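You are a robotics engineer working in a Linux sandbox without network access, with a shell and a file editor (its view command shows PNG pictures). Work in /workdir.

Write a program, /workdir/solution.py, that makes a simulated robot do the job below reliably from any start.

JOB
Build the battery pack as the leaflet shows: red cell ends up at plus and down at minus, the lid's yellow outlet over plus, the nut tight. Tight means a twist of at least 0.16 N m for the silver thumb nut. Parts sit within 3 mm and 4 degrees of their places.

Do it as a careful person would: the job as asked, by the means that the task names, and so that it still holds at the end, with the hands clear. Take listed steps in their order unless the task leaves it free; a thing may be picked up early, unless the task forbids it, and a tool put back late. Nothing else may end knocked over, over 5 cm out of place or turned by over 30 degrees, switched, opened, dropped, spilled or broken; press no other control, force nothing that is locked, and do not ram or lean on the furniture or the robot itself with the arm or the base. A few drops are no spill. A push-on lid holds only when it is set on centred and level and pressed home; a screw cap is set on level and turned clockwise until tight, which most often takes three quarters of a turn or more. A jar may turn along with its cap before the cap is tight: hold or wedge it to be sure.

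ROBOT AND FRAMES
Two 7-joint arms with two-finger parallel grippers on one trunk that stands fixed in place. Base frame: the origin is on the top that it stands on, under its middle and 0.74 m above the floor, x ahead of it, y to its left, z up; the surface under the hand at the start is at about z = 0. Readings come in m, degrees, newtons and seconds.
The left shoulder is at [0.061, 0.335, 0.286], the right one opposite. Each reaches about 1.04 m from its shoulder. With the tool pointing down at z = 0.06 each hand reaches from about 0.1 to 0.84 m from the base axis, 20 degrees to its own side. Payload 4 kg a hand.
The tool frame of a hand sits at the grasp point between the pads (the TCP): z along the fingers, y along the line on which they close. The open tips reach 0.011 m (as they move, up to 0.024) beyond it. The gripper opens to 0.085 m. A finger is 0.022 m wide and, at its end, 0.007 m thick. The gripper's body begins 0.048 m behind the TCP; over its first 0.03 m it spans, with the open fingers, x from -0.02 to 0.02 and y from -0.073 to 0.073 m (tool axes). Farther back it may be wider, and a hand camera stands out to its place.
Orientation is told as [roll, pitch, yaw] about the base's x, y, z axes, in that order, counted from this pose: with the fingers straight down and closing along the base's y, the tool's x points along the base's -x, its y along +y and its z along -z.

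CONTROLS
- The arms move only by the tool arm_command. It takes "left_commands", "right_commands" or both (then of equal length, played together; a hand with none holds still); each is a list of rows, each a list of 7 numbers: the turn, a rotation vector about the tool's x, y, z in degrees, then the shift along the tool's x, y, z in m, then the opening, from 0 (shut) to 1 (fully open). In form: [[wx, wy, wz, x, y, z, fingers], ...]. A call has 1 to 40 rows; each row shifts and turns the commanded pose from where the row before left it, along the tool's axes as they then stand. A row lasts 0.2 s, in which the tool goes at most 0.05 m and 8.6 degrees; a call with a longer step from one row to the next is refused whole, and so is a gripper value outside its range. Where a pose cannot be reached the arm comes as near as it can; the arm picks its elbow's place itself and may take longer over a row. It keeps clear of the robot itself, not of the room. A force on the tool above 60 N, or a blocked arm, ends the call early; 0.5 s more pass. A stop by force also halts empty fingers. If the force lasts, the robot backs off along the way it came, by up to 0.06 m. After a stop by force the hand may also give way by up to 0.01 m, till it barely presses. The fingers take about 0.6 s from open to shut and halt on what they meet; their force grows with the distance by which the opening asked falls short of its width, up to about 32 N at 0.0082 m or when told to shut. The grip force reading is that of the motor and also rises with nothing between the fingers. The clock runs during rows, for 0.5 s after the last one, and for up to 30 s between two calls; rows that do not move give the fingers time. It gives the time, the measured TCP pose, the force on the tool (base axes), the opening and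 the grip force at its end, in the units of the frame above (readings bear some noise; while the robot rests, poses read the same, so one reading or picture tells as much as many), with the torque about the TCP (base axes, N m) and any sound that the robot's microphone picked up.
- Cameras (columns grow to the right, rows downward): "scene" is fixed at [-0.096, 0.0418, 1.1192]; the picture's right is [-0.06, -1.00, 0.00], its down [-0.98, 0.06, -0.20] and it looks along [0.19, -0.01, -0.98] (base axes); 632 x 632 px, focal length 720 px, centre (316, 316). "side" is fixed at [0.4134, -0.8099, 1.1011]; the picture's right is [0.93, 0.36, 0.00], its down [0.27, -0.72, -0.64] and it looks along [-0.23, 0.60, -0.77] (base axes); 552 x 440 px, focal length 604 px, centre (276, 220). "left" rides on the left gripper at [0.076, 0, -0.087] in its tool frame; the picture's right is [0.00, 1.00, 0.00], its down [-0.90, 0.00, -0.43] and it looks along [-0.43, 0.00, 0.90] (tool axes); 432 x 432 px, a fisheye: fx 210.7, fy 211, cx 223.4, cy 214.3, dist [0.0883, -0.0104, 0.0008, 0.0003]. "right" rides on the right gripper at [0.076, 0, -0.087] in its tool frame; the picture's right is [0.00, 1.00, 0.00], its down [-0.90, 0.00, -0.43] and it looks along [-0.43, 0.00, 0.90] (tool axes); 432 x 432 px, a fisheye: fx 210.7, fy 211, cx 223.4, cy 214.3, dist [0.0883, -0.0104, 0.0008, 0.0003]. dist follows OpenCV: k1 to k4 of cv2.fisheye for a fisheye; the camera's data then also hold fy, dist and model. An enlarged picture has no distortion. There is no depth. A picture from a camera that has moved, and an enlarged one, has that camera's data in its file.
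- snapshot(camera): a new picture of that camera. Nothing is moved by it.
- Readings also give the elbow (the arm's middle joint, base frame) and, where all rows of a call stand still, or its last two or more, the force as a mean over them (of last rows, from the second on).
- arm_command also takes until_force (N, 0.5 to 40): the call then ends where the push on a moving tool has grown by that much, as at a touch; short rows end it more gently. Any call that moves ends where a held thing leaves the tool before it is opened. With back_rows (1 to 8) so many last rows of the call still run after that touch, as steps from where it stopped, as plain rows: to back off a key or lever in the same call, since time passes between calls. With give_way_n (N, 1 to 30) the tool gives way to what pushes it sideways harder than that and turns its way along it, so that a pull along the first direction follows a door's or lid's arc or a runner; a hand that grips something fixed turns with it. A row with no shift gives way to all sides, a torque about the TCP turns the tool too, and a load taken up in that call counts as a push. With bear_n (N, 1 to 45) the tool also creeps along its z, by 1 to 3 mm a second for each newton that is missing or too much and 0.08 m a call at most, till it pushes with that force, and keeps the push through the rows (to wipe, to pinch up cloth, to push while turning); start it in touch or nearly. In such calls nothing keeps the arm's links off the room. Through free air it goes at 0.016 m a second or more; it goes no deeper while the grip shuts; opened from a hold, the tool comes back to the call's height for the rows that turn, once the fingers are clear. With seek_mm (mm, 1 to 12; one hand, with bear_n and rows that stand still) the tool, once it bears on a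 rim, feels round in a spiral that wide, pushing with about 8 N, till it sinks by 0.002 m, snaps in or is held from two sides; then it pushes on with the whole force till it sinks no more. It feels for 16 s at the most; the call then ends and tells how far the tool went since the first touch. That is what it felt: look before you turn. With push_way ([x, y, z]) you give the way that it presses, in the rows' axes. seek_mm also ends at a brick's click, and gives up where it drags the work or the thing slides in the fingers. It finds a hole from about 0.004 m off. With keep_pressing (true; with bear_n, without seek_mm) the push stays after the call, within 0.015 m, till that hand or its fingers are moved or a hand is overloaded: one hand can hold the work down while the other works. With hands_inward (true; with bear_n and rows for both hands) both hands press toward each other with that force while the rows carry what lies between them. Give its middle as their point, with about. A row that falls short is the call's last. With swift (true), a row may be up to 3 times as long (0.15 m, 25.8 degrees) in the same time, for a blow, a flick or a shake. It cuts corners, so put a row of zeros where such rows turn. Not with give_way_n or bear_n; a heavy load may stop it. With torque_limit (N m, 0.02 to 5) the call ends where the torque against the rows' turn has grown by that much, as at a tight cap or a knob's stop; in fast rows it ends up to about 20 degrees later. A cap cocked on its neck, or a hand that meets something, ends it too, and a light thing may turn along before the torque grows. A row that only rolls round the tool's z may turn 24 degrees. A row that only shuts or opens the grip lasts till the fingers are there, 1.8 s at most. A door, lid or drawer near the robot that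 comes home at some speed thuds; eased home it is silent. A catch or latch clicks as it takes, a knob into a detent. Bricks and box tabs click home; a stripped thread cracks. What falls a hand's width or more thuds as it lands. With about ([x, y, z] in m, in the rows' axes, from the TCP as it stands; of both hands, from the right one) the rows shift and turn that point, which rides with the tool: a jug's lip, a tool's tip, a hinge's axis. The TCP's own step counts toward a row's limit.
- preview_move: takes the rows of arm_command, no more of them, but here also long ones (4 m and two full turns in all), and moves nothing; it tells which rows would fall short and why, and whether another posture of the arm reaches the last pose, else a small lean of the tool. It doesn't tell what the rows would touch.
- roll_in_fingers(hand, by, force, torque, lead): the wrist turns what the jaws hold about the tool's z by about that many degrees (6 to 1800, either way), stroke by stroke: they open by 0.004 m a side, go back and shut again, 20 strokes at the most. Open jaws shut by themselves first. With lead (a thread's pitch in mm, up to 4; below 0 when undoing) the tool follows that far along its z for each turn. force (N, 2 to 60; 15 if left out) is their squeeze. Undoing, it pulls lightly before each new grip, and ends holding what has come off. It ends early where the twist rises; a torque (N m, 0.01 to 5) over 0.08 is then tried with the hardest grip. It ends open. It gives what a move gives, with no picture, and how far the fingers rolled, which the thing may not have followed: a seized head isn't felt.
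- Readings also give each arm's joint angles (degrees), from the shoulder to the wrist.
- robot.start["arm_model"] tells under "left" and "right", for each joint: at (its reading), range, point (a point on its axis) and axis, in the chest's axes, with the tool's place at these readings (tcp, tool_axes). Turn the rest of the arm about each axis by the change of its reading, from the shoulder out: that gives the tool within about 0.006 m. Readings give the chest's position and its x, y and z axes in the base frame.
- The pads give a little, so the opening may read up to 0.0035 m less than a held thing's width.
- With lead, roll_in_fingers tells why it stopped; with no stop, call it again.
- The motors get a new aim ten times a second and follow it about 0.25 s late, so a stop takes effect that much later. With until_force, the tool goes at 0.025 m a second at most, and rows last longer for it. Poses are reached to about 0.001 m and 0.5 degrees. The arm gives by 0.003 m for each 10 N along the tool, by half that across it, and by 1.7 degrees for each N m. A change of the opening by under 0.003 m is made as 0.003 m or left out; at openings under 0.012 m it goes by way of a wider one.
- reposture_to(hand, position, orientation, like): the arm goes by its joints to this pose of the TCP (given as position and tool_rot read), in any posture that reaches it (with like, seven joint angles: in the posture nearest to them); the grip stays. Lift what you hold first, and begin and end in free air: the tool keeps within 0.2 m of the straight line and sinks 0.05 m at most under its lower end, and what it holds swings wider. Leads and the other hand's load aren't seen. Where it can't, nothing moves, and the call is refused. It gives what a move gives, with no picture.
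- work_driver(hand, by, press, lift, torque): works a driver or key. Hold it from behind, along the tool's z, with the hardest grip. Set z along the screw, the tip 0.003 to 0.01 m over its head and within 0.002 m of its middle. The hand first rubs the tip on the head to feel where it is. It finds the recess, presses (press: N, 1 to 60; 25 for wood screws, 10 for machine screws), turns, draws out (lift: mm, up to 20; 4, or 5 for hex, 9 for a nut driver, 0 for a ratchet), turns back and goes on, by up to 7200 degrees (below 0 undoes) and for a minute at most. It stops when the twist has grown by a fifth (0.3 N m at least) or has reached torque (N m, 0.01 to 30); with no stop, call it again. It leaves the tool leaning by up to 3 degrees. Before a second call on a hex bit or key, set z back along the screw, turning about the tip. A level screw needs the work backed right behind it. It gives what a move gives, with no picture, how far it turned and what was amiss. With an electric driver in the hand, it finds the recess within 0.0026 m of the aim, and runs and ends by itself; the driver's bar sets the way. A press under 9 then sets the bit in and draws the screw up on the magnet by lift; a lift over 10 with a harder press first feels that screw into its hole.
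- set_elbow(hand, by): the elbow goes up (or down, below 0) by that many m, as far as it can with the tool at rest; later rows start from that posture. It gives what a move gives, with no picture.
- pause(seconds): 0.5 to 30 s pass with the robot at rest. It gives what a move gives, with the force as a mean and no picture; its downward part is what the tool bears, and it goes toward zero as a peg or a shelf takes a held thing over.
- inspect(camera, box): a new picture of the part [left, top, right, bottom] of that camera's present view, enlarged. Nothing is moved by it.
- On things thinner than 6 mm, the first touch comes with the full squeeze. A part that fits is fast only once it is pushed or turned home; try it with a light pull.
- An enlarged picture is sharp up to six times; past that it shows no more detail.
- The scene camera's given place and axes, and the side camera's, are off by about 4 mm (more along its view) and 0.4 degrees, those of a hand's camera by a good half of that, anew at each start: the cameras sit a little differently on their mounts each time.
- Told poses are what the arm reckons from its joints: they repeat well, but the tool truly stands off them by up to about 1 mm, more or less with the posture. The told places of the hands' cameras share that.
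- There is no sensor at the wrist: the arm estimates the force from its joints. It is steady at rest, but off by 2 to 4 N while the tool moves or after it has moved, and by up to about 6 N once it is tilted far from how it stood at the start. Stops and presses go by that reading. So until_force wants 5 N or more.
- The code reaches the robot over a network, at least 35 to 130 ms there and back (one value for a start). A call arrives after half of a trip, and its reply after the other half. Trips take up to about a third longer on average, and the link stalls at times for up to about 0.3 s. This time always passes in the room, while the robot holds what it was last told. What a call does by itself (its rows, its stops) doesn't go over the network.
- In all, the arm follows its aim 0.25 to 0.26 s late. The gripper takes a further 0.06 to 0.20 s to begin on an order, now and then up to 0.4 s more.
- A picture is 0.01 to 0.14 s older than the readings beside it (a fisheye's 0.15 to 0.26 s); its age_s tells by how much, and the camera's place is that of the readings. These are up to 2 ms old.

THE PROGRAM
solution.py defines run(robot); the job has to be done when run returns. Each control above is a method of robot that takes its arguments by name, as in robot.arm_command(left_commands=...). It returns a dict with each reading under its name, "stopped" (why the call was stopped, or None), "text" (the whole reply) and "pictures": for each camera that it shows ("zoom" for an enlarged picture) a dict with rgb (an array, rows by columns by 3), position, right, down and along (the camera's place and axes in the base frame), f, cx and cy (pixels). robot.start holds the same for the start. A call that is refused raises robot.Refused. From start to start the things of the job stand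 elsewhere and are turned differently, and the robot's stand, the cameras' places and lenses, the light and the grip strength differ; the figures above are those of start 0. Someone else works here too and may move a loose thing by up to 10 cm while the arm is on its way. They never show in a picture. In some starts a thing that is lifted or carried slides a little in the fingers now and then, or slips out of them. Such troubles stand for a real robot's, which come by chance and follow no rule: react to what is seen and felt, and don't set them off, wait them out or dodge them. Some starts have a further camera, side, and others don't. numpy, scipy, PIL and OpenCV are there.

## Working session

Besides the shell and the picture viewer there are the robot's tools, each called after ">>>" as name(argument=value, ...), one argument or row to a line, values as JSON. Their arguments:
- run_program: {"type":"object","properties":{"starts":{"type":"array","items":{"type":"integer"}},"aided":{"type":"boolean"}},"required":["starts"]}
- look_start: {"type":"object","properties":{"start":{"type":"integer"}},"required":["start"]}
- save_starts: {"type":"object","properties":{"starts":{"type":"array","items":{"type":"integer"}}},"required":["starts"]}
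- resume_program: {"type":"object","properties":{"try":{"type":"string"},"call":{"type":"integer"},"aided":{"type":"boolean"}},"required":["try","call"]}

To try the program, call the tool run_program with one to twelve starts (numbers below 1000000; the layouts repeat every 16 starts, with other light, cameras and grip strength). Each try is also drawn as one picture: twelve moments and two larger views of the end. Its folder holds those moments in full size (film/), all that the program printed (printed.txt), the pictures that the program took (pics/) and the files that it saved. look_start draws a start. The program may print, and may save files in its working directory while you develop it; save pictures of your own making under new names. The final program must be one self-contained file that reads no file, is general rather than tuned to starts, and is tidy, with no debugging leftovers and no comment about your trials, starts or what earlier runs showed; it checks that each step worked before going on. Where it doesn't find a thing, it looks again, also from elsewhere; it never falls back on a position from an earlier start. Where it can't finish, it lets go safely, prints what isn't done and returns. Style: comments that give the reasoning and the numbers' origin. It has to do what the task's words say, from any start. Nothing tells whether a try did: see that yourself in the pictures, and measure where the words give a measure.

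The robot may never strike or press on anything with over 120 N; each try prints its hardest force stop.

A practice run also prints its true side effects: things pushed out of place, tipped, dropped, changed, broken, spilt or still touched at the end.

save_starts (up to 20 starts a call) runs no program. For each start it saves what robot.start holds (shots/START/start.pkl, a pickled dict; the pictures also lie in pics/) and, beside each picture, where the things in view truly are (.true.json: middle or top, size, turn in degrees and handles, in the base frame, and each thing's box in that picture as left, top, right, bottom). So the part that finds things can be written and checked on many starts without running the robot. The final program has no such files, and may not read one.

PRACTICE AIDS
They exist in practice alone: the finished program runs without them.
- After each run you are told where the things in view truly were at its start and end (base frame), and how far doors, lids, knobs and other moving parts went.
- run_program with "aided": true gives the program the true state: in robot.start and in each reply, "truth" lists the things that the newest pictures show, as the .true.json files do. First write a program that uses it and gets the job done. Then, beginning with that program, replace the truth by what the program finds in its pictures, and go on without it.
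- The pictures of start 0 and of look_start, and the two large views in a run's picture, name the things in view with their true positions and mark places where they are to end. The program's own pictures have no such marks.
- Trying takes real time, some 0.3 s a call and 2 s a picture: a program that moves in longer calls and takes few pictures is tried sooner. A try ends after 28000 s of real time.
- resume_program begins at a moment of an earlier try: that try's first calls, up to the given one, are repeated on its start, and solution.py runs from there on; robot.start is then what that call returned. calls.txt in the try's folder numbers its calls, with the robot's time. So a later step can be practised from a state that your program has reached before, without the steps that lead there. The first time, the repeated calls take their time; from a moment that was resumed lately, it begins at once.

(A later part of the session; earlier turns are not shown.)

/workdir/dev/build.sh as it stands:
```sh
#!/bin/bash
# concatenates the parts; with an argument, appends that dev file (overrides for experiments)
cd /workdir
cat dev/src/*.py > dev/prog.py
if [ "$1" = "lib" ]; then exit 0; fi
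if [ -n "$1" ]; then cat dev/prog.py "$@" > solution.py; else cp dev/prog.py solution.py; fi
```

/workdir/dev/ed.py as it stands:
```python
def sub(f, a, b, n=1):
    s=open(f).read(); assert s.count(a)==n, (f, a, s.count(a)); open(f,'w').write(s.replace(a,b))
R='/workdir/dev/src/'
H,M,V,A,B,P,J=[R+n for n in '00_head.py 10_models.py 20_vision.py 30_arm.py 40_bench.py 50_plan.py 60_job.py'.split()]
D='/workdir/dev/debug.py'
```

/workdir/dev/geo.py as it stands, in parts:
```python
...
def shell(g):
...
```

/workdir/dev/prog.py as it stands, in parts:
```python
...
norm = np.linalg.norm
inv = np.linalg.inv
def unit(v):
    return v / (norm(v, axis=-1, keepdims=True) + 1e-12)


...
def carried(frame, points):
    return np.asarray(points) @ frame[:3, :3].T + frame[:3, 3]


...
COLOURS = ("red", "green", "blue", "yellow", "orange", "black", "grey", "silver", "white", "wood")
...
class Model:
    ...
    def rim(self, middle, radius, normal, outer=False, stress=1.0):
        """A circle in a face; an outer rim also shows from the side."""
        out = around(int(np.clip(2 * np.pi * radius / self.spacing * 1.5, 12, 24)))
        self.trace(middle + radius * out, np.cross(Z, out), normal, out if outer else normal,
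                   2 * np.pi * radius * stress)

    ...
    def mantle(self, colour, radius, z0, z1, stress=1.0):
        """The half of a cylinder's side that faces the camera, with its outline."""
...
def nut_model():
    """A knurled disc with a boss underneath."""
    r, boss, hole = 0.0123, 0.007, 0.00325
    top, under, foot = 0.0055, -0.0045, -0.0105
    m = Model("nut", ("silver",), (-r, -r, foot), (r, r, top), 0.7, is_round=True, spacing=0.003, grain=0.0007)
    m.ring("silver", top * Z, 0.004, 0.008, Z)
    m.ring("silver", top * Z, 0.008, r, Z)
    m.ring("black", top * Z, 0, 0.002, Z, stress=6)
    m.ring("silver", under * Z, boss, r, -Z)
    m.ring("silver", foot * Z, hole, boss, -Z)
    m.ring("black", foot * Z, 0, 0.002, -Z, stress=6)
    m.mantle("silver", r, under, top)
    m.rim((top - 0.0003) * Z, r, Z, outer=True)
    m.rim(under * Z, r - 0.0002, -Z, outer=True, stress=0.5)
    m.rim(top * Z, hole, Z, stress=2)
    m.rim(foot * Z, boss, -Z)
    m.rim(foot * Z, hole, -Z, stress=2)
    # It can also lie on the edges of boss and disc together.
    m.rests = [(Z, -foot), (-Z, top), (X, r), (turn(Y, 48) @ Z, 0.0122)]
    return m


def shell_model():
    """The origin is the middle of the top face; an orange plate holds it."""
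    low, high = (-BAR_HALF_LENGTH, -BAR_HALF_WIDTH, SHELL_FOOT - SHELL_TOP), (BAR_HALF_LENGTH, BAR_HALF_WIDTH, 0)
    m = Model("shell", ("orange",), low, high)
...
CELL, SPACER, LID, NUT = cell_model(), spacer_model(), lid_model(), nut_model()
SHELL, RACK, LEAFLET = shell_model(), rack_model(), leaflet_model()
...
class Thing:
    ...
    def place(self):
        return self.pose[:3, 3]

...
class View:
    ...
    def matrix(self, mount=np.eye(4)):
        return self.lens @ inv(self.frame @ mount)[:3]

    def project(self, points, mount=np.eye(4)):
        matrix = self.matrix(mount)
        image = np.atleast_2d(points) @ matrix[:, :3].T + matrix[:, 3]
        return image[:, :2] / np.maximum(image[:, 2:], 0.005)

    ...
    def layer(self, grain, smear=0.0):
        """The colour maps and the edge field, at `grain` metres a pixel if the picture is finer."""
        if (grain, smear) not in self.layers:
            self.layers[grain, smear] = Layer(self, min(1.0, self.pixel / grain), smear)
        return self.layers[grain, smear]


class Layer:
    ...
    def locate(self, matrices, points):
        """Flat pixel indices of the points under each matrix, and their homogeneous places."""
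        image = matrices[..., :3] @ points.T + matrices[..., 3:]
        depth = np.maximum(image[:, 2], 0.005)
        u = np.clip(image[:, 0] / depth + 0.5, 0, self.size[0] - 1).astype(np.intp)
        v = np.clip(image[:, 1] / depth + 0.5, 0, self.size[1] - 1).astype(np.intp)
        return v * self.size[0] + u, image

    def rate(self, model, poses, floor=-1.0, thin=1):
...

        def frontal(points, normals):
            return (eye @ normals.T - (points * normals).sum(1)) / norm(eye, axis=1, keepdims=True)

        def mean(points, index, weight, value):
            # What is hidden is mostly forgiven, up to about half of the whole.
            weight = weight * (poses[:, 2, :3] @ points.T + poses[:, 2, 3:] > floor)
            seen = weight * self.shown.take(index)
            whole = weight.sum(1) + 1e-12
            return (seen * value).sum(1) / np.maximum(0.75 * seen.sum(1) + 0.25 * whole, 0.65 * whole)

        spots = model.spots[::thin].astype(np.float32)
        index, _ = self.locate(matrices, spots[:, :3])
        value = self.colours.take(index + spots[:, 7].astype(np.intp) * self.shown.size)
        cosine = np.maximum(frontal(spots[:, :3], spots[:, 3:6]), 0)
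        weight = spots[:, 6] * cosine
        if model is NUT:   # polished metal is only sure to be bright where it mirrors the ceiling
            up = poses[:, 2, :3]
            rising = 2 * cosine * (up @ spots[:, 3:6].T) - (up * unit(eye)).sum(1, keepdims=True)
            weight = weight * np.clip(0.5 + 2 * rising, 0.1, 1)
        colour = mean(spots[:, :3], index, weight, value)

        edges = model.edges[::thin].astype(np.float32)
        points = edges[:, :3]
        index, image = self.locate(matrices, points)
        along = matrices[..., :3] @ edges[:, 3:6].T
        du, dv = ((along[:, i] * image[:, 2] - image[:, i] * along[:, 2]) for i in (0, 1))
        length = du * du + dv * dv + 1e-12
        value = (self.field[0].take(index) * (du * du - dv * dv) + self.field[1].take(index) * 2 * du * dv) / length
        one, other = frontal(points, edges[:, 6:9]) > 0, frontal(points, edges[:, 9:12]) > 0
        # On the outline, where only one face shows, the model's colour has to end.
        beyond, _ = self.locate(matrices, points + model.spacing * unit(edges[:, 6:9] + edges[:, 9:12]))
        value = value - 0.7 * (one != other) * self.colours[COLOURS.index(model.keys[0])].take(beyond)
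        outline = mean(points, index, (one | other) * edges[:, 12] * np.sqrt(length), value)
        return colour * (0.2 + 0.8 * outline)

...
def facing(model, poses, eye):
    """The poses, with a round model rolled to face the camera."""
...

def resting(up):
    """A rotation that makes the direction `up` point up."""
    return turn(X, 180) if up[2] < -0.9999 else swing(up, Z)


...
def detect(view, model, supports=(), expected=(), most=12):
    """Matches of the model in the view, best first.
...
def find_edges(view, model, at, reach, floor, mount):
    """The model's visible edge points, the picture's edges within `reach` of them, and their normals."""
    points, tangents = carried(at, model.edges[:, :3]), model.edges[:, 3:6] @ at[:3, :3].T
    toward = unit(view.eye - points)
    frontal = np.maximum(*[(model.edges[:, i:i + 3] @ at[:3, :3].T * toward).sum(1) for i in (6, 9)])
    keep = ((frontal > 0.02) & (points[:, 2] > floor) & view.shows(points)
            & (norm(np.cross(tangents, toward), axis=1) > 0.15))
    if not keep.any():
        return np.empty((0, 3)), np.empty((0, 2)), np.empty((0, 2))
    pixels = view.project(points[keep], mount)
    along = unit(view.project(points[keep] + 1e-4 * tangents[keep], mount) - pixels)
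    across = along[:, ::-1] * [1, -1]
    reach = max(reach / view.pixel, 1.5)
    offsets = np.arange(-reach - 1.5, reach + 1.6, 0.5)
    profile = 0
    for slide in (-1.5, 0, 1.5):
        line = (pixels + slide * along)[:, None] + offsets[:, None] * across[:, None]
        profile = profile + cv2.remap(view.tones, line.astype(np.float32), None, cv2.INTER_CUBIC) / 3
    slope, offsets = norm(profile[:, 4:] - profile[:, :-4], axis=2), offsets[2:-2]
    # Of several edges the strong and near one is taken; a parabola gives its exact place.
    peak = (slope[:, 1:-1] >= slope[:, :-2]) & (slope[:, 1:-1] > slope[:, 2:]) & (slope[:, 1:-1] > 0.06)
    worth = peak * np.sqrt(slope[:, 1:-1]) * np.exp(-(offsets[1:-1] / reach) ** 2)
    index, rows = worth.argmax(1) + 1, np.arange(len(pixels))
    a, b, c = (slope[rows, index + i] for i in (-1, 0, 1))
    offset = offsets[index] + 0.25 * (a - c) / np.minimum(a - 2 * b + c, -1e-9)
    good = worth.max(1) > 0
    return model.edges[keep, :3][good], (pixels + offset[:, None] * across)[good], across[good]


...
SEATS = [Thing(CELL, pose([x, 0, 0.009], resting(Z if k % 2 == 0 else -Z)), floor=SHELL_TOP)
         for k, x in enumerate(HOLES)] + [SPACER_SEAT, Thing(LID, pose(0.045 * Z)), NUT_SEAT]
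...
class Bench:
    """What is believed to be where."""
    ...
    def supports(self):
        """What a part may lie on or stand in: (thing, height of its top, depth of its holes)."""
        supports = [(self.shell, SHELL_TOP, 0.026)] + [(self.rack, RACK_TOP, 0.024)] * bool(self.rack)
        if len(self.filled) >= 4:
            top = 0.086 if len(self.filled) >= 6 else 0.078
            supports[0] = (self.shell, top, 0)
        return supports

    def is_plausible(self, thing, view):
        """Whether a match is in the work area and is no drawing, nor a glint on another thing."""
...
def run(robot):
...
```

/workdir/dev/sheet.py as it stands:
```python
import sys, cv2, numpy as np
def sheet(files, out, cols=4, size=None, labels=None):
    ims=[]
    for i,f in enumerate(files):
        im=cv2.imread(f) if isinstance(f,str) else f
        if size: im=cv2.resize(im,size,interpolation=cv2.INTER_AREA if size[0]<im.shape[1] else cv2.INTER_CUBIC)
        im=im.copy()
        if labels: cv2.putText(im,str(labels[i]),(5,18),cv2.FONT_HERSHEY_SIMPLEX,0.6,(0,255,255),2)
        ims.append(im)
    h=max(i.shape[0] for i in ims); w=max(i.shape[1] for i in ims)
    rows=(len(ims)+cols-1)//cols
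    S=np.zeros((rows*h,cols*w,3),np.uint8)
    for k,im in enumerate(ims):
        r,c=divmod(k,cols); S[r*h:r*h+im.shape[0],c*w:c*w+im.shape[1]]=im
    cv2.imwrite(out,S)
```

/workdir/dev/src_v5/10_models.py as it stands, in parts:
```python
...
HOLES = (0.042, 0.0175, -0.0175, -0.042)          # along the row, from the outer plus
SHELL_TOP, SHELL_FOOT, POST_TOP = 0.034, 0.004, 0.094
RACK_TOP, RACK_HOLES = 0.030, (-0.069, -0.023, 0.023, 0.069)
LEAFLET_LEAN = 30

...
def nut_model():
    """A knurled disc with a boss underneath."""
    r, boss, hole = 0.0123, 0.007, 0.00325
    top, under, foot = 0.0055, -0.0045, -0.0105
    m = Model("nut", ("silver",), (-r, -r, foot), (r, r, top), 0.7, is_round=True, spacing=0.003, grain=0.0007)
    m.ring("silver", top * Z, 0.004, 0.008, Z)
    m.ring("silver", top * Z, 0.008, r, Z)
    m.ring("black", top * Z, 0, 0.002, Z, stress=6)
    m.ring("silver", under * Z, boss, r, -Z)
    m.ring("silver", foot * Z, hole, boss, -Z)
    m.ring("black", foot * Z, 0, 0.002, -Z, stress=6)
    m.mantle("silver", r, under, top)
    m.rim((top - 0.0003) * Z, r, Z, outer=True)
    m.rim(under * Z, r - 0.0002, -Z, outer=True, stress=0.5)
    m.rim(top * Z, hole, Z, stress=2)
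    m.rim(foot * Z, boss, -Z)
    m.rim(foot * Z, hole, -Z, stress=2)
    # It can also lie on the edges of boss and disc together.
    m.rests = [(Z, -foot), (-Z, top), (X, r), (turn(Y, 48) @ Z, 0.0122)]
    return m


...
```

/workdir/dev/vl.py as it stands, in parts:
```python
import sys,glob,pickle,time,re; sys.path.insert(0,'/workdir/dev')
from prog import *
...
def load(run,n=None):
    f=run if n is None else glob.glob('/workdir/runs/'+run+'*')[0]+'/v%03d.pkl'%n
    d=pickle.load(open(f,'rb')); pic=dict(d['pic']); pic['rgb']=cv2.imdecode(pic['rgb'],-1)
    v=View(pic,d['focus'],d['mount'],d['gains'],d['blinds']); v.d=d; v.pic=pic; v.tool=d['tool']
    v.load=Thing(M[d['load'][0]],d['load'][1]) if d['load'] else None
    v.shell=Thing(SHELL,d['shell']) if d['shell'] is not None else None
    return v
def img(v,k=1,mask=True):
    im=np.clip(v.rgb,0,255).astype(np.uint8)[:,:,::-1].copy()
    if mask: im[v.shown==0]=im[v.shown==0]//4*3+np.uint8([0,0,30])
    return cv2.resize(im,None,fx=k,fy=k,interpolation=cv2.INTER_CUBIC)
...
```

View /workdir/view/a.png

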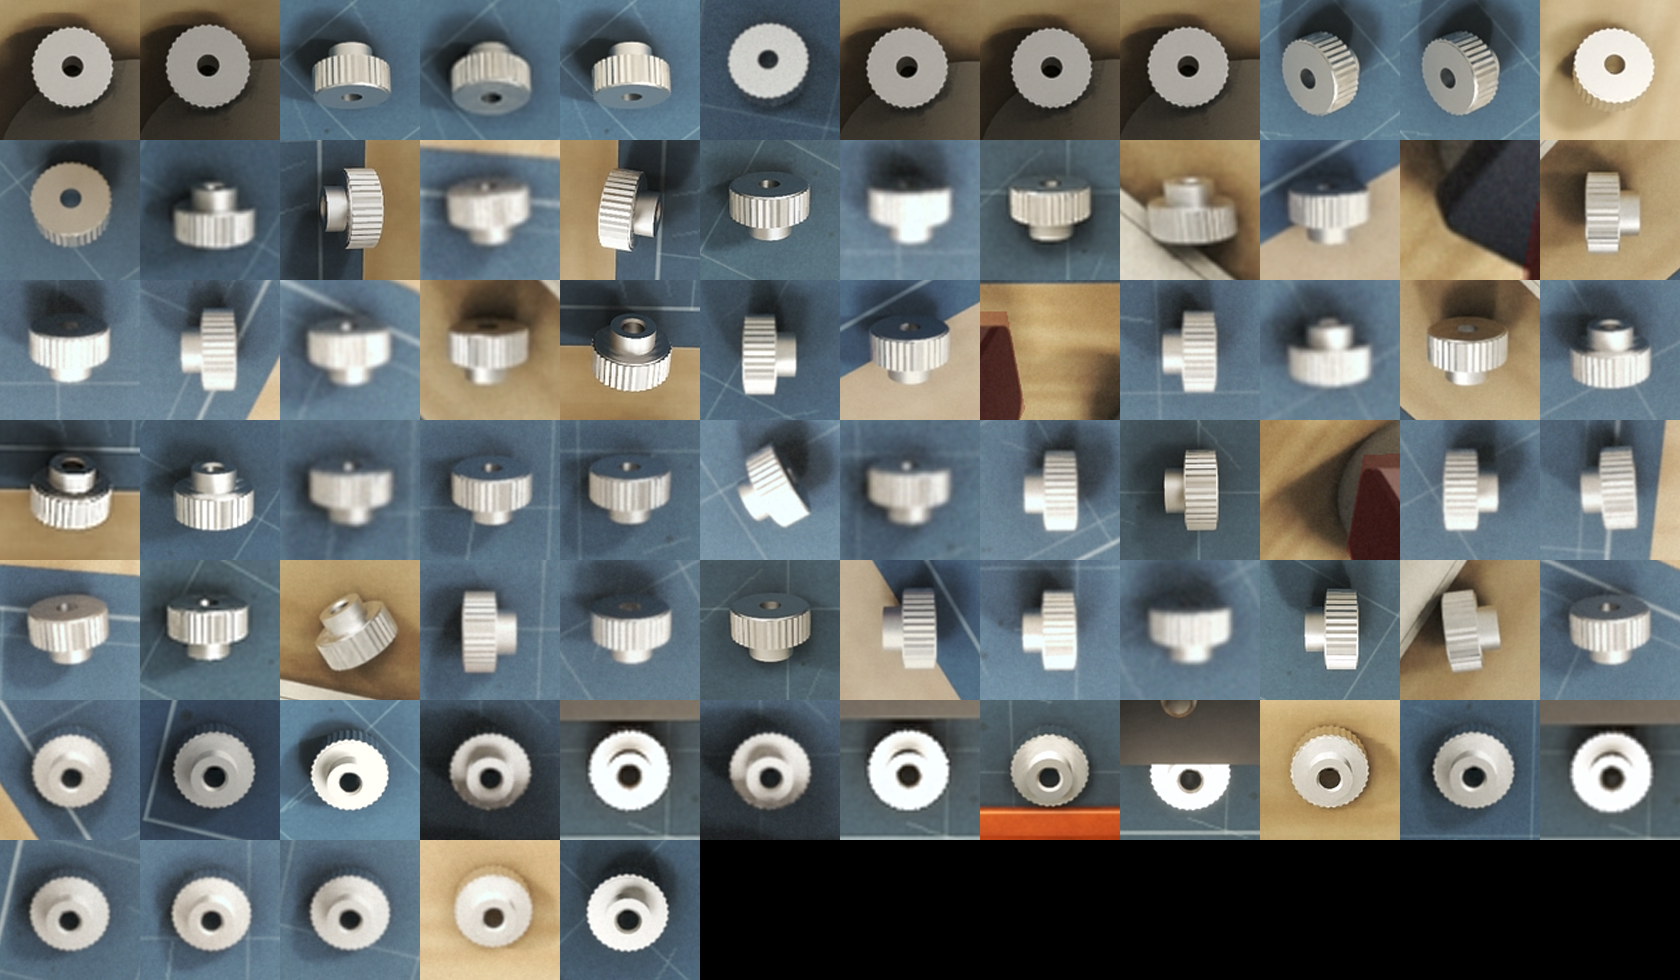

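```bash
cd /workdir && cat > dev/r17.py <<'E'
"""nut harness: r17.py half tag -> /tmp/nh_tag_half.pkl"""
import sys,os,collections; sys.path.insert(0,'/workdir/dev')
from vl import *
MM=dict(M,leaflet=LEAFLET)
un=lambda t: None if t is None else Thing(MM[t[0]],t[1].copy(),*t[2:])
def bench(f):
    d=os.path.dirname(f); fs=sorted(glob.glob(d+'/state_*.pkl'),key=lambda f:int(f.split('_')[-1][:-4]))
    if not fs: return None
    s=pickle.load(open(fs[-1],'rb')); b=Bench(); b.shell,b.rack=un(s['shell']),un(s['rack']); b.leaflets=[un(t) for t in s['leaflets']]
    b.filled=SEATS[:6]; b.vain_searches=1
    return b if b.shell else None
if __name__=='__main__':
    cases=pickle.load(open('/tmp/nutcases.pkl','rb'))+pickle.load(open('/tmp/nutneg.pkl','rb')); out=[]
    for f,key,q in cases[int(sys.argv[1])::2]:
        v=load(f); b=bench(f)
        if b is None: continue
        close=key[0]=='close'
        found=detect(v,NUT,b.supports(),[v.focus] if close else [],most=5 if close else 10)
        real=[t for t in found if q and norm(q['centre'][:2]-t.place[:2])<.012][:1]
        false=[t for t in found if t.match>.4 and not (q and norm(q['centre'][:2]-t.place[:2])<.03) and b.is_plausible(t,v)]
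        out.append((f,key,q,[(t.pose,float(t.match)) for t in real],[(t.pose,float(t.match)) for t in false],b.shell.place))
    pickle.dump(out,open('/tmp/nh_%s_%s.pkl'%(sys.argv[2],sys.argv[1]),'wb'))
E
cat > dev/r18.py <<'E'
import sys,os,collections; sys.path.insert(0,'/workdir/dev')
from vl import *
tag=sys.argv[1]; R=sum((pickle.load(open('/tmp/nh_%s_%d.pkl'%(tag,i),'rb')) for i in(0,1)),[])
g=collections.defaultdict(list)
for f,key,q,real,false,sh in R:
    if key[2] is not None: g[key].append((real[0][1],abs(np.degrees(np.arccos(np.clip(real[0][0][2,2],-1,1)))-q['tilt'])<25) if real else (0,False))
for k in sorted(g):
    m=np.array(g[k]); print(k,len(m),'pose ok',int(m[:,1].sum()),np.round(np.percentile(m[:,0],[0,10,25,50,75]),2),'>.6',(m[:,0]>.6).sum(),'>.7',(m[:,0]>.7).sum())
F=sorted([(m,f,p,key,sh) for f,key,q,real,false,sh in R for p,m in false],key=lambda r:-r[0])
for kind in('close','survey'):
    m=np.array([r[0] for r in F if r[3][0]==kind]); print(kind,'views',sum(r[1][0]==kind for r in R),'false >.5,.55,.6,.65,.7:',[(m>x).sum() for x in(.5,.55,.6,.65,.7)])
ims=[]
def crop(f,p,m):
    v=load(f); t=Thing(NUT,p); u,w=v.project(t.place)[0]; s=.03/v.pixel; k=70/s
    im=cv2.warpAffine(img(v),np.array([[k,0,70-u*k],[0,k,70-w*k]]),(140,140),flags=cv2.INTER_CUBIC)
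    at=facing(NUT,p,v.eye); e=NUT.edges; P=carried(at,e[:,:3]); vis=np.maximum(*[(e[:,i:i+3]@at[:3,:3].T*(v.eye-P)).sum(1) for i in(6,9)])>0
    for a,b in (v.project(P[vis])-[u,w])*k+70: cv2.circle(im,(int(a),int(b)),1,(0,0,255),-1)
    cv2.putText(im,'%.2f'%m,(2,14),0,.5,(255,0,255),2); return im
for m,f,p,key,sh in F[:36]:
    im=crop(f,p,m); cv2.putText(im,'%s %d,%d'%(key[0][0],*(p[:2,3]-sh[:2])*1000),(2,135),0,.45,(255,0,255),1); ims.append(im)
L=sorted([(real[0][1],f,real[0][0]) for f,key,q,real,false,sh in R if real and key[0]=='close'],key=lambda r:r[0])
ims+=[crop(f,p,m) for m,f,p in L[:36]]
sheet(ims,'view/a.png',12)
E
cat > dev/nh.sh <<'E'
#!/bin/bash
cd /workdir; dev/build.sh lib; export OMP_NUM_THREADS=1 OPENBLAS_NUM_THREADS=1
python3 dev/r17.py 0 $1 & python3 dev/r17.py 1 $1; wait; python3 dev/r18.py $1
E
chmod +x dev/nh.sh
python3 - <<'E'
import pickle,numpy as np,collections
idx=pickle.load(open('/tmp/nutidx.pkl','rb')); have={c[0] for c in pickle.load(open('/tmp/nutcases.pkl','rb'))}
rnd=np.random.default_rng(1); per=collections.Counter(); neg=[]
for i in rnd.permutation(len(idx)):
    f,k,c,t,q=idx[i]; run=f.split('/')[-2]; hand=c in('left','right')
    if f in have or not q or not hand: continue
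    if k=='close' and not run.startswith('046_start9'): continue
    if per[run,k]>=(8 if k=='survey' else 20): continue
    per[run,k]+=1; neg.append((f,(k,hand,None),q))
print(len(neg)); pickle.dump(neg,open('/tmp/nutneg.pkl','wb'))
E
time dev/nh.sh base
```

```text
90
('close', True, 0) 56 pose ok 56 [0.75 0.84 0.88 0.92 0.94] >.6 56 >.7 56
('close', True, 45) 13 pose ok 11 [0.61 0.64 0.76 0.89 0.96] >.6 13 >.7 11
('close', True, 90) 47 pose ok 39 [0.   0.44 0.52 0.6  0.78] >.6 24 >.7 13
('close', True, 180) 17 pose ok 0 [0.54 0.83 0.85 0.88 0.89] >.6 16 >.7 16
('survey', False, 0) 50 pose ok 46 [0.   0.84 0.92 0.94 0.96] >.6 46 >.7 46
('survey', False, 45) 6 pose ok 6 [0.82 0.86 0.9  0.9  0.92] >.6 6 >.7 6
('survey', False, 90) 13 pose ok 7 [0.   0.   0.   0.59 0.62] >.6 5 >.7 3
('survey', False, 180) 16 pose ok 3 [0.77 0.8  0.87 0.9  0.96] >.6 16 >.7 16
('survey', True, 0) 6 pose ok 6 [0.92 0.93 0.94 0.96 0.96] >.6 6 >.7 6
('survey', True, 90) 11 pose ok 6 [0.   0.   0.   0.64 0.71] >.6 6 >.7 4
close views 153 false >.5,.55,.6,.65,.7: [np.int64(36), np.int64(24), np.int64(9), np.int64(6), np.int64(2)]
survey views 172 false >.5,.55,.6,.65,.7: [np.int64(206), np.int64(114), np.int64(60), np.int64(33), np.int64(21)]
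real	0m32.153s
user	1m0.146s
sys	0m1.164s
```

View /workdir/view/a.png

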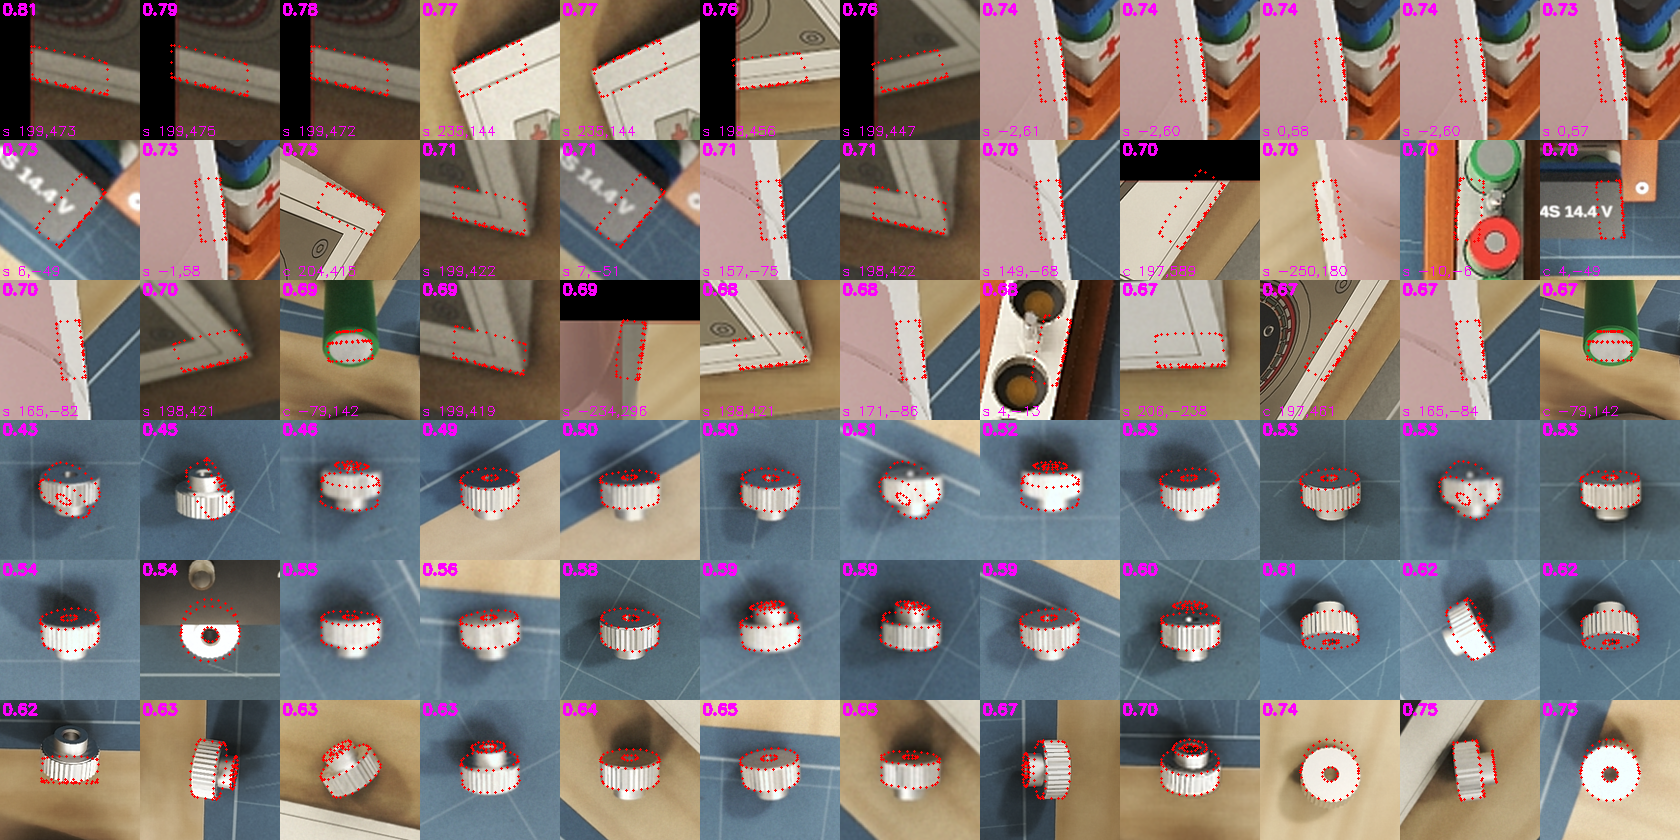

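```bash
cd /workdir && python3 - <<'E'
import sys; sys.path.insert(0,'dev')
from ed import *
sub(M,'''    m.rim(foot * Z, boss, -Z)
    m.rim(foot * Z, hole, -Z, stress=2)
''','''    m.rim(foot * Z, hole, -Z, stress=2)
    # From above, the disc hides the boss; it drops out there if its side is taken to face downward.
    spots, edges = len(m.spots), len(m.edges)
    m.mantle("silver", boss, foot, under - 0.001, stress=2)
    m.rim(foot * Z, boss, -Z, outer=True)
    m.spots[spots:, 3:6] = unit(m.spots[spots:, 3:6] - Z)
    for normals in (m.edges[edges:, 6:9], m.edges[edges:, 9:12]):
        normals[:] = unit(normals - 1.5 * Z)
''')
E
dev/nh.sh boss
```

```text
('close', True, 0) 56 pose ok 56 [0.75 0.84 0.88 0.92 0.94] >.6 56 >.7 56
('close', True, 45) 13 pose ok 11 [0.61 0.65 0.76 0.88 0.96] >.6 13 >.7 11
('close', True, 90) 47 pose ok 42 [0.   0.41 0.53 0.61 0.72] >.6 25 >.7 13
('close', True, 180) 17 pose ok 0 [0.54 0.83 0.85 0.88 0.89] >.6 16 >.7 16
('survey', False, 0) 50 pose ok 46 [0.   0.84 0.92 0.94 0.96] >.6 46 >.7 46
('survey', False, 45) 6 pose ok 6 [0.76 0.83 0.9  0.9  0.92] >.6 6 >.7 6
('survey', False, 90) 13 pose ok 8 [0.   0.   0.   0.59 0.61] >.6 5 >.7 3
('survey', False, 180) 16 pose ok 3 [0.77 0.78 0.87 0.9  0.96] >.6 16 >.7 16
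('survey', True, 0) 6 pose ok 6 [0.92 0.93 0.94 0.96 0.96] >.6 6 >.7 6
('survey', True, 90) 11 pose ok 6 [0.   0.   0.   0.67 0.72] >.6 6 >.7 4
close views 153 false >.5,.55,.6,.65,.7: [np.int64(15), np.int64(7), np.int64(2), np.int64(0), np.int64(0)]
survey views 172 false >.5,.55,.6,.65,.7: [np.int64(54), np.int64(33), np.int64(21), np.int64(8), np.int64(0)]
```

View /workdir/view/a.png

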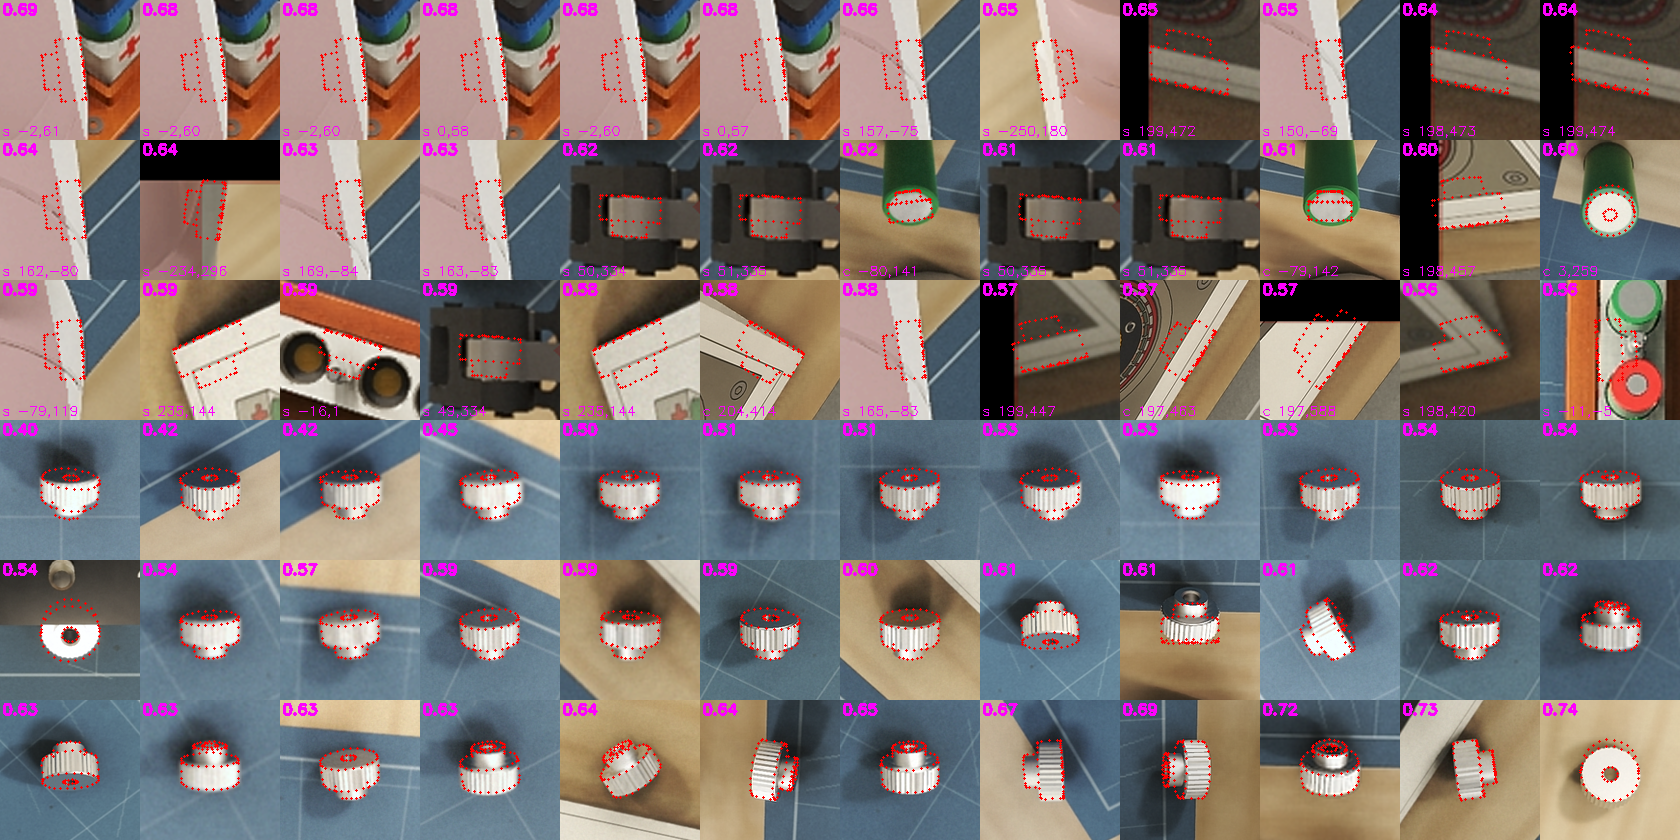

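```bash
cd /workdir && cat > dev/r19.py <<'E'
import sys,os,collections; sys.path.insert(0,'/workdir/dev')
from vl import *
tag=sys.argv[1]; R=sum((pickle.load(open('/tmp/nh_%s_%d.pkl'%(tag,i),'rb')) for i in(0,1)),[])
L=sorted([(real[0][1],f,real[0][0]) for f,key,q,real,false,sh in R if real and key[0]=='close' and key[2]==90],key=lambda r:r[0])
ims=[]
for m,f,p in L[:30:2]:
    v=load(f); l=v.layer(NUT.grain); at=facing(NUT,p,v.eye); u,w=v.project(p[:3,3])[0]; k=170/(.017/v.pixel)
    im=cv2.warpAffine(img(v),np.array([[k,0,170-u*k],[0,k,170-w*k]]),(340,340),flags=cv2.INTER_CUBIC)
    e=NUT.edges; P=carried(at,e[:,:3]); one,other=[(e[:,i:i+3]@at[:3,:3].T*(v.eye-P)).sum(1)>0 for i in(6,9)]
    idx,_=l.locate(l.matrix[None],P); px=v.project(P); d=unit(v.project(P+1e-4*e[:,3:6]@at[:3,:3].T)-px)
    val=l.field[0].take(idx[0])*(d[:,0]**2-d[:,1]**2)+l.field[1].take(idx[0])*2*d[:,0]*d[:,1]
    b,_=l.locate(l.matrix[None],carried(at,e[:,:3]+NUT.spacing*unit(e[:,6:9]+e[:,9:12]))); val=val-.7*(one!=other)*l.colours[COLOURS.index('silver')].take(b[0])
    for (a,c),x in zip(((px-[u,w])*k+170)[one|other],val[one|other]): cv2.circle(im,(int(a),int(c)),4,(0,255,0) if x>.6 else (0,255,255) if x>.2 else (0,0,255) if x>-.2 else (255,0,255),-1)
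    s=NUT.spots; P=carried(at,s[:,:3]); vis=(s[:,3:6]@at[:3,:3].T*(v.eye-P)).sum(1)>0; idx,_=l.locate(l.matrix[None],P); val=l.colours.take(idx[0]+s[:,7].astype(int)*l.shown.size)
    for (a,c),x in zip(((v.project(P)-[u,w])*k+170)[vis],val[vis]): cv2.drawMarker(im,(int(a),int(c)),(0,160,0) if x>.7 else (0,160,255) if x>.3 else (0,0,200),cv2.MARKER_CROSS,8,2)
    cv2.putText(im,'%.2f'%m,(2,18),0,.7,(255,0,255),2); ims.append(im)
sheet(ims,'view/a.png',5)
E
python3 dev/r19.py boss
```

```text
(no output)
```

View /workdir/view/a.png

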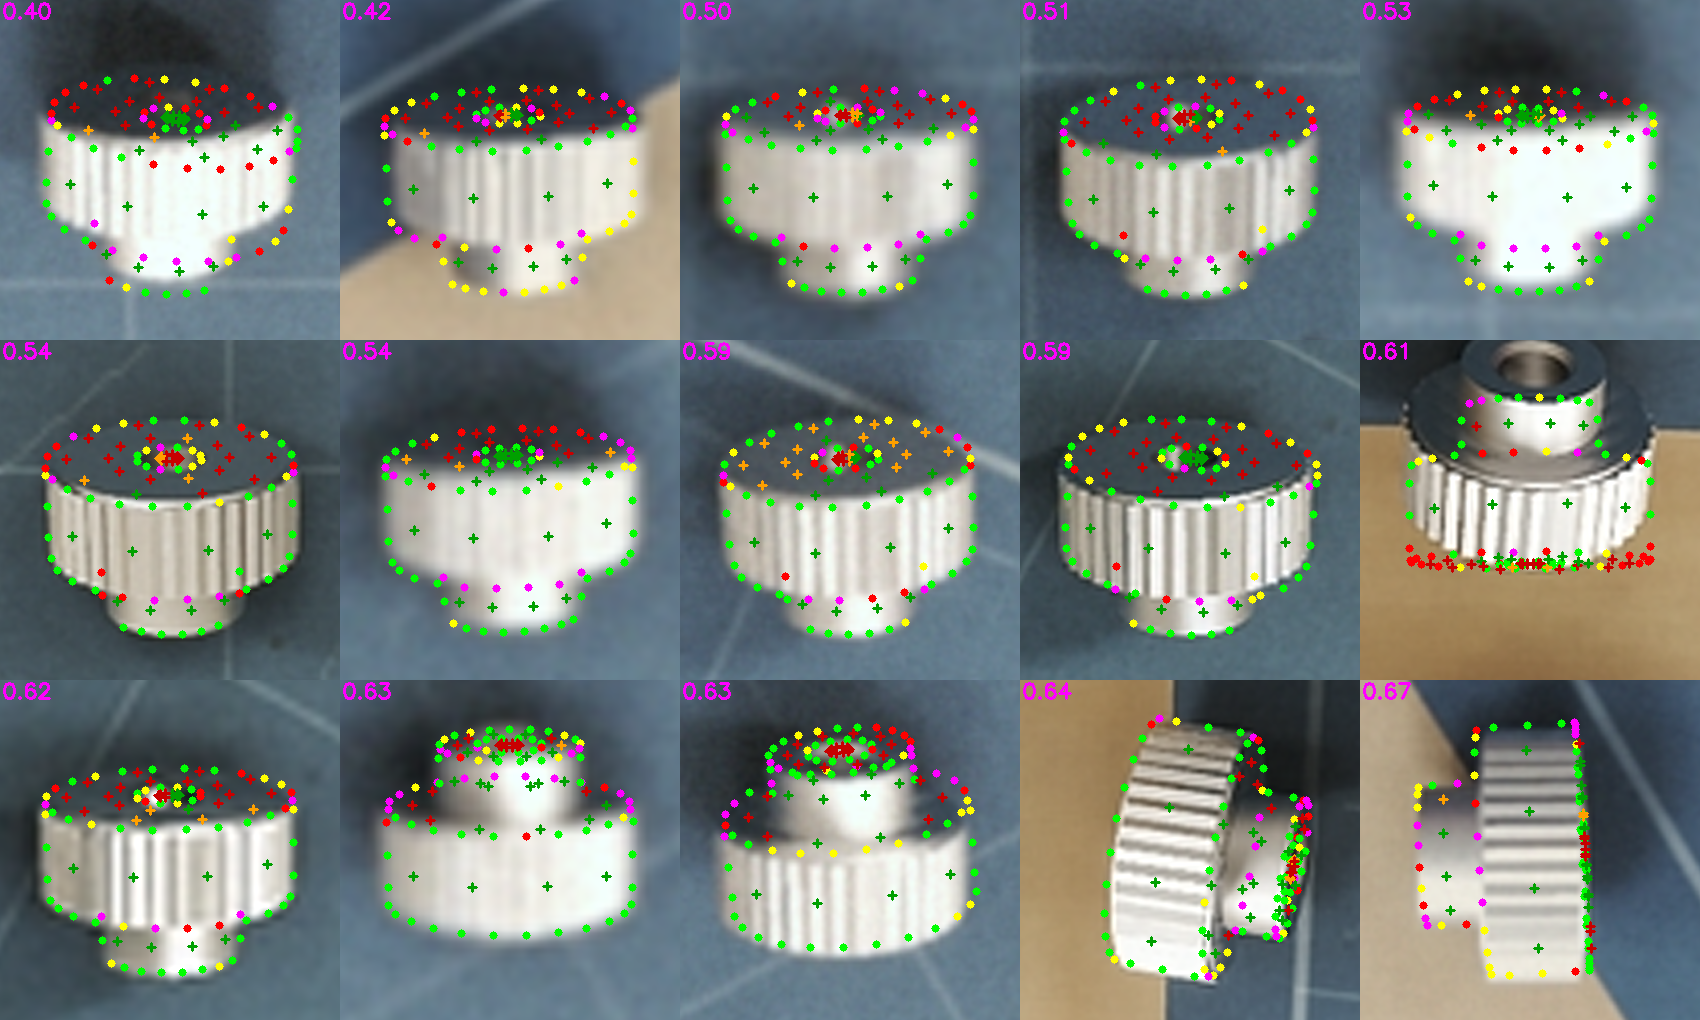

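```bash
cd /workdir && cp dev/src_v5/10_models.py dev/src/10_models.py && python3 - <<'E'
import sys; sys.path.insert(0,'dev')
from ed import *
sub(M,'''SHELL_TOP, SHELL_FOOT, POST_TOP = 0.034, 0.004, 0.094
''','''SHELL_TOP, SHELL_FOOT, POST_TOP = 0.034, 0.004, 0.094
NUT_RADIUS, NUT_UNDER = 0.0123, -0.0045           # of its disc; the boss lies below that
''')
sub(M,'''    r, boss, hole = 0.0123, 0.007, 0.00325
    top, under, foot = 0.0055, -0.0045, -0.0105
''','''    r, boss, hole = NUT_RADIUS, 0.007, 0.00325
    top, under, foot = 0.0055, NUT_UNDER, -0.0105
''')
sub(M,'''    m.mantle("silver", r, under, top)
    m.rim((top - 0.0003) * Z, r, Z, outer=True)
    m.rim(under * Z, r - 0.0002, -Z, outer=True, stress=0.5)
    m.rim(top * Z, hole, Z, stress=2)
    m.rim(foot * Z, boss, -Z)
''','''    m.rim(under * Z, r - 0.0002, -Z, outer=True)
    m.edges = m.edges[abs(m.edges[:, 1]) > boss]   # before and behind the boss it hardly shows
    m.mantle("silver", r, under, top)
    m.mantle("silver", boss, foot, under, stress=2)
    m.rim((top - 0.0003) * Z, r, Z, outer=True)
    m.rim(top * Z, hole, Z, stress=2)
    m.rim(foot * Z, boss, -Z, outer=True)
''')
s=open(V).read()
a=s.index('        def frontal(points, normals):'); b=s.index('        def mean(points, index')
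s=s[:a]+'''        def frontal(points, normals):
            """The cosine at which each face shows, and how much its looks can be relied on."""
            cosine = (eye @ normals.T - (points * normals).sum(1)) / norm(eye, axis=1, keepdims=True)
            if model is not NUT:
                return cosine, cosine > 0
            # Polished metal is only sure to be bright where it mirrors the ceiling.
            up = poses[:, 2, :3]
            rising = 2 * cosine * (up @ normals.T) - (up * unit(eye)).sum(1, keepdims=True)
            return cosine, (cosine > 0) * exposed(model, points, eye) * np.clip(0.5 + 2 * rising, 0.1, 1)

'''+s[b:]
a=s.index('        cosine = np.maximum(frontal(spots'); b=s.index('        edges = model.edges[::thin]')
s=s[:a]+'''        cosine, trust = frontal(spots[:, :3], spots[:, 3:6])
        colour = mean(spots[:, :3], index, spots[:, 6] * cosine * trust, value)

'''+s[b:]
open(V,'w').write(s)
sub(V,'''        one, other = frontal(points, edges[:, 6:9]) > 0, frontal(points, edges[:, 9:12]) > 0
''','''        (_, one), (_, other) = frontal(points, edges[:, 6:9]), frontal(points, edges[:, 9:12])
''')
sub(V,"0.7 * (one != other) *","0.7 * (one * other == 0) *")
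sub(V,"(one | other) * edges[:, 12]","np.maximum(one, other) * edges[:, 12]")
sub(V,'''def resting(up):''','''def exposed(model, points, eyes):
    """Which of a facing model's points the nut's disc does not hide from each eye; all in the model's frame."""
    depth = NUT_UNDER - points[:, 2]
    x = points[:, 0] + depth * eyes[:, :1] / np.maximum(eyes[:, 2:], 1e-6)
    return (model is not NUT) | (depth < 1e-4) | (np.hypot(x, points[:, 1]) > NUT_RADIUS)


def resting(up):''')
sub(V,'''            & (norm(np.cross(tangents, toward), axis=1) > 0.15))''','''            & (norm(np.cross(tangents, toward), axis=1) > 0.15)
            & exposed(model, model.edges, carried(inv(at), [view.eye]))[0])''')
E
dev/nh.sh sheen
```

```text
('close', True, 0) 56 pose ok 56 [0.76 0.89 0.92 0.95 0.97] >.6 56 >.7 56
('close', True, 45) 13 pose ok 11 [0.76 0.79 0.84 0.9  0.98] >.6 13 >.7 13
('close', True, 90) 47 pose ok 41 [0.   0.27 0.71 0.77 0.85] >.6 41 >.7 38
('close', True, 180) 17 pose ok 0 [0.61 0.86 0.87 0.89 0.93] >.6 17 >.7 16
('survey', False, 0) 50 pose ok 46 [0.   0.88 0.95 0.96 0.97] >.6 46 >.7 46
('survey', False, 45) 6 pose ok 6 [0.88 0.88 0.88 0.88 0.91] >.6 6 >.7 6
('survey', False, 90) 13 pose ok 8 [0.   0.   0.   0.81 0.81] >.6 8 >.7 8
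('survey', False, 180) 16 pose ok 3 [0.79 0.81 0.93 0.93 0.97] >.6 16 >.7 16
('survey', True, 0) 6 pose ok 6 [0.96 0.96 0.97 0.97 0.97] >.6 6 >.7 6
('survey', True, 90) 11 pose ok 6 [0.   0.   0.   0.7  0.83] >.6 6 >.7 6
close views 153 false >.5,.55,.6,.65,.7: [np.int64(12), np.int64(8), np.int64(2), np.int64(0), np.int64(0)]
survey views 172 false >.5,.55,.6,.65,.7: [np.int64(35), np.int64(15), np.int64(2), np.int64(0), np.int64(0)]
```

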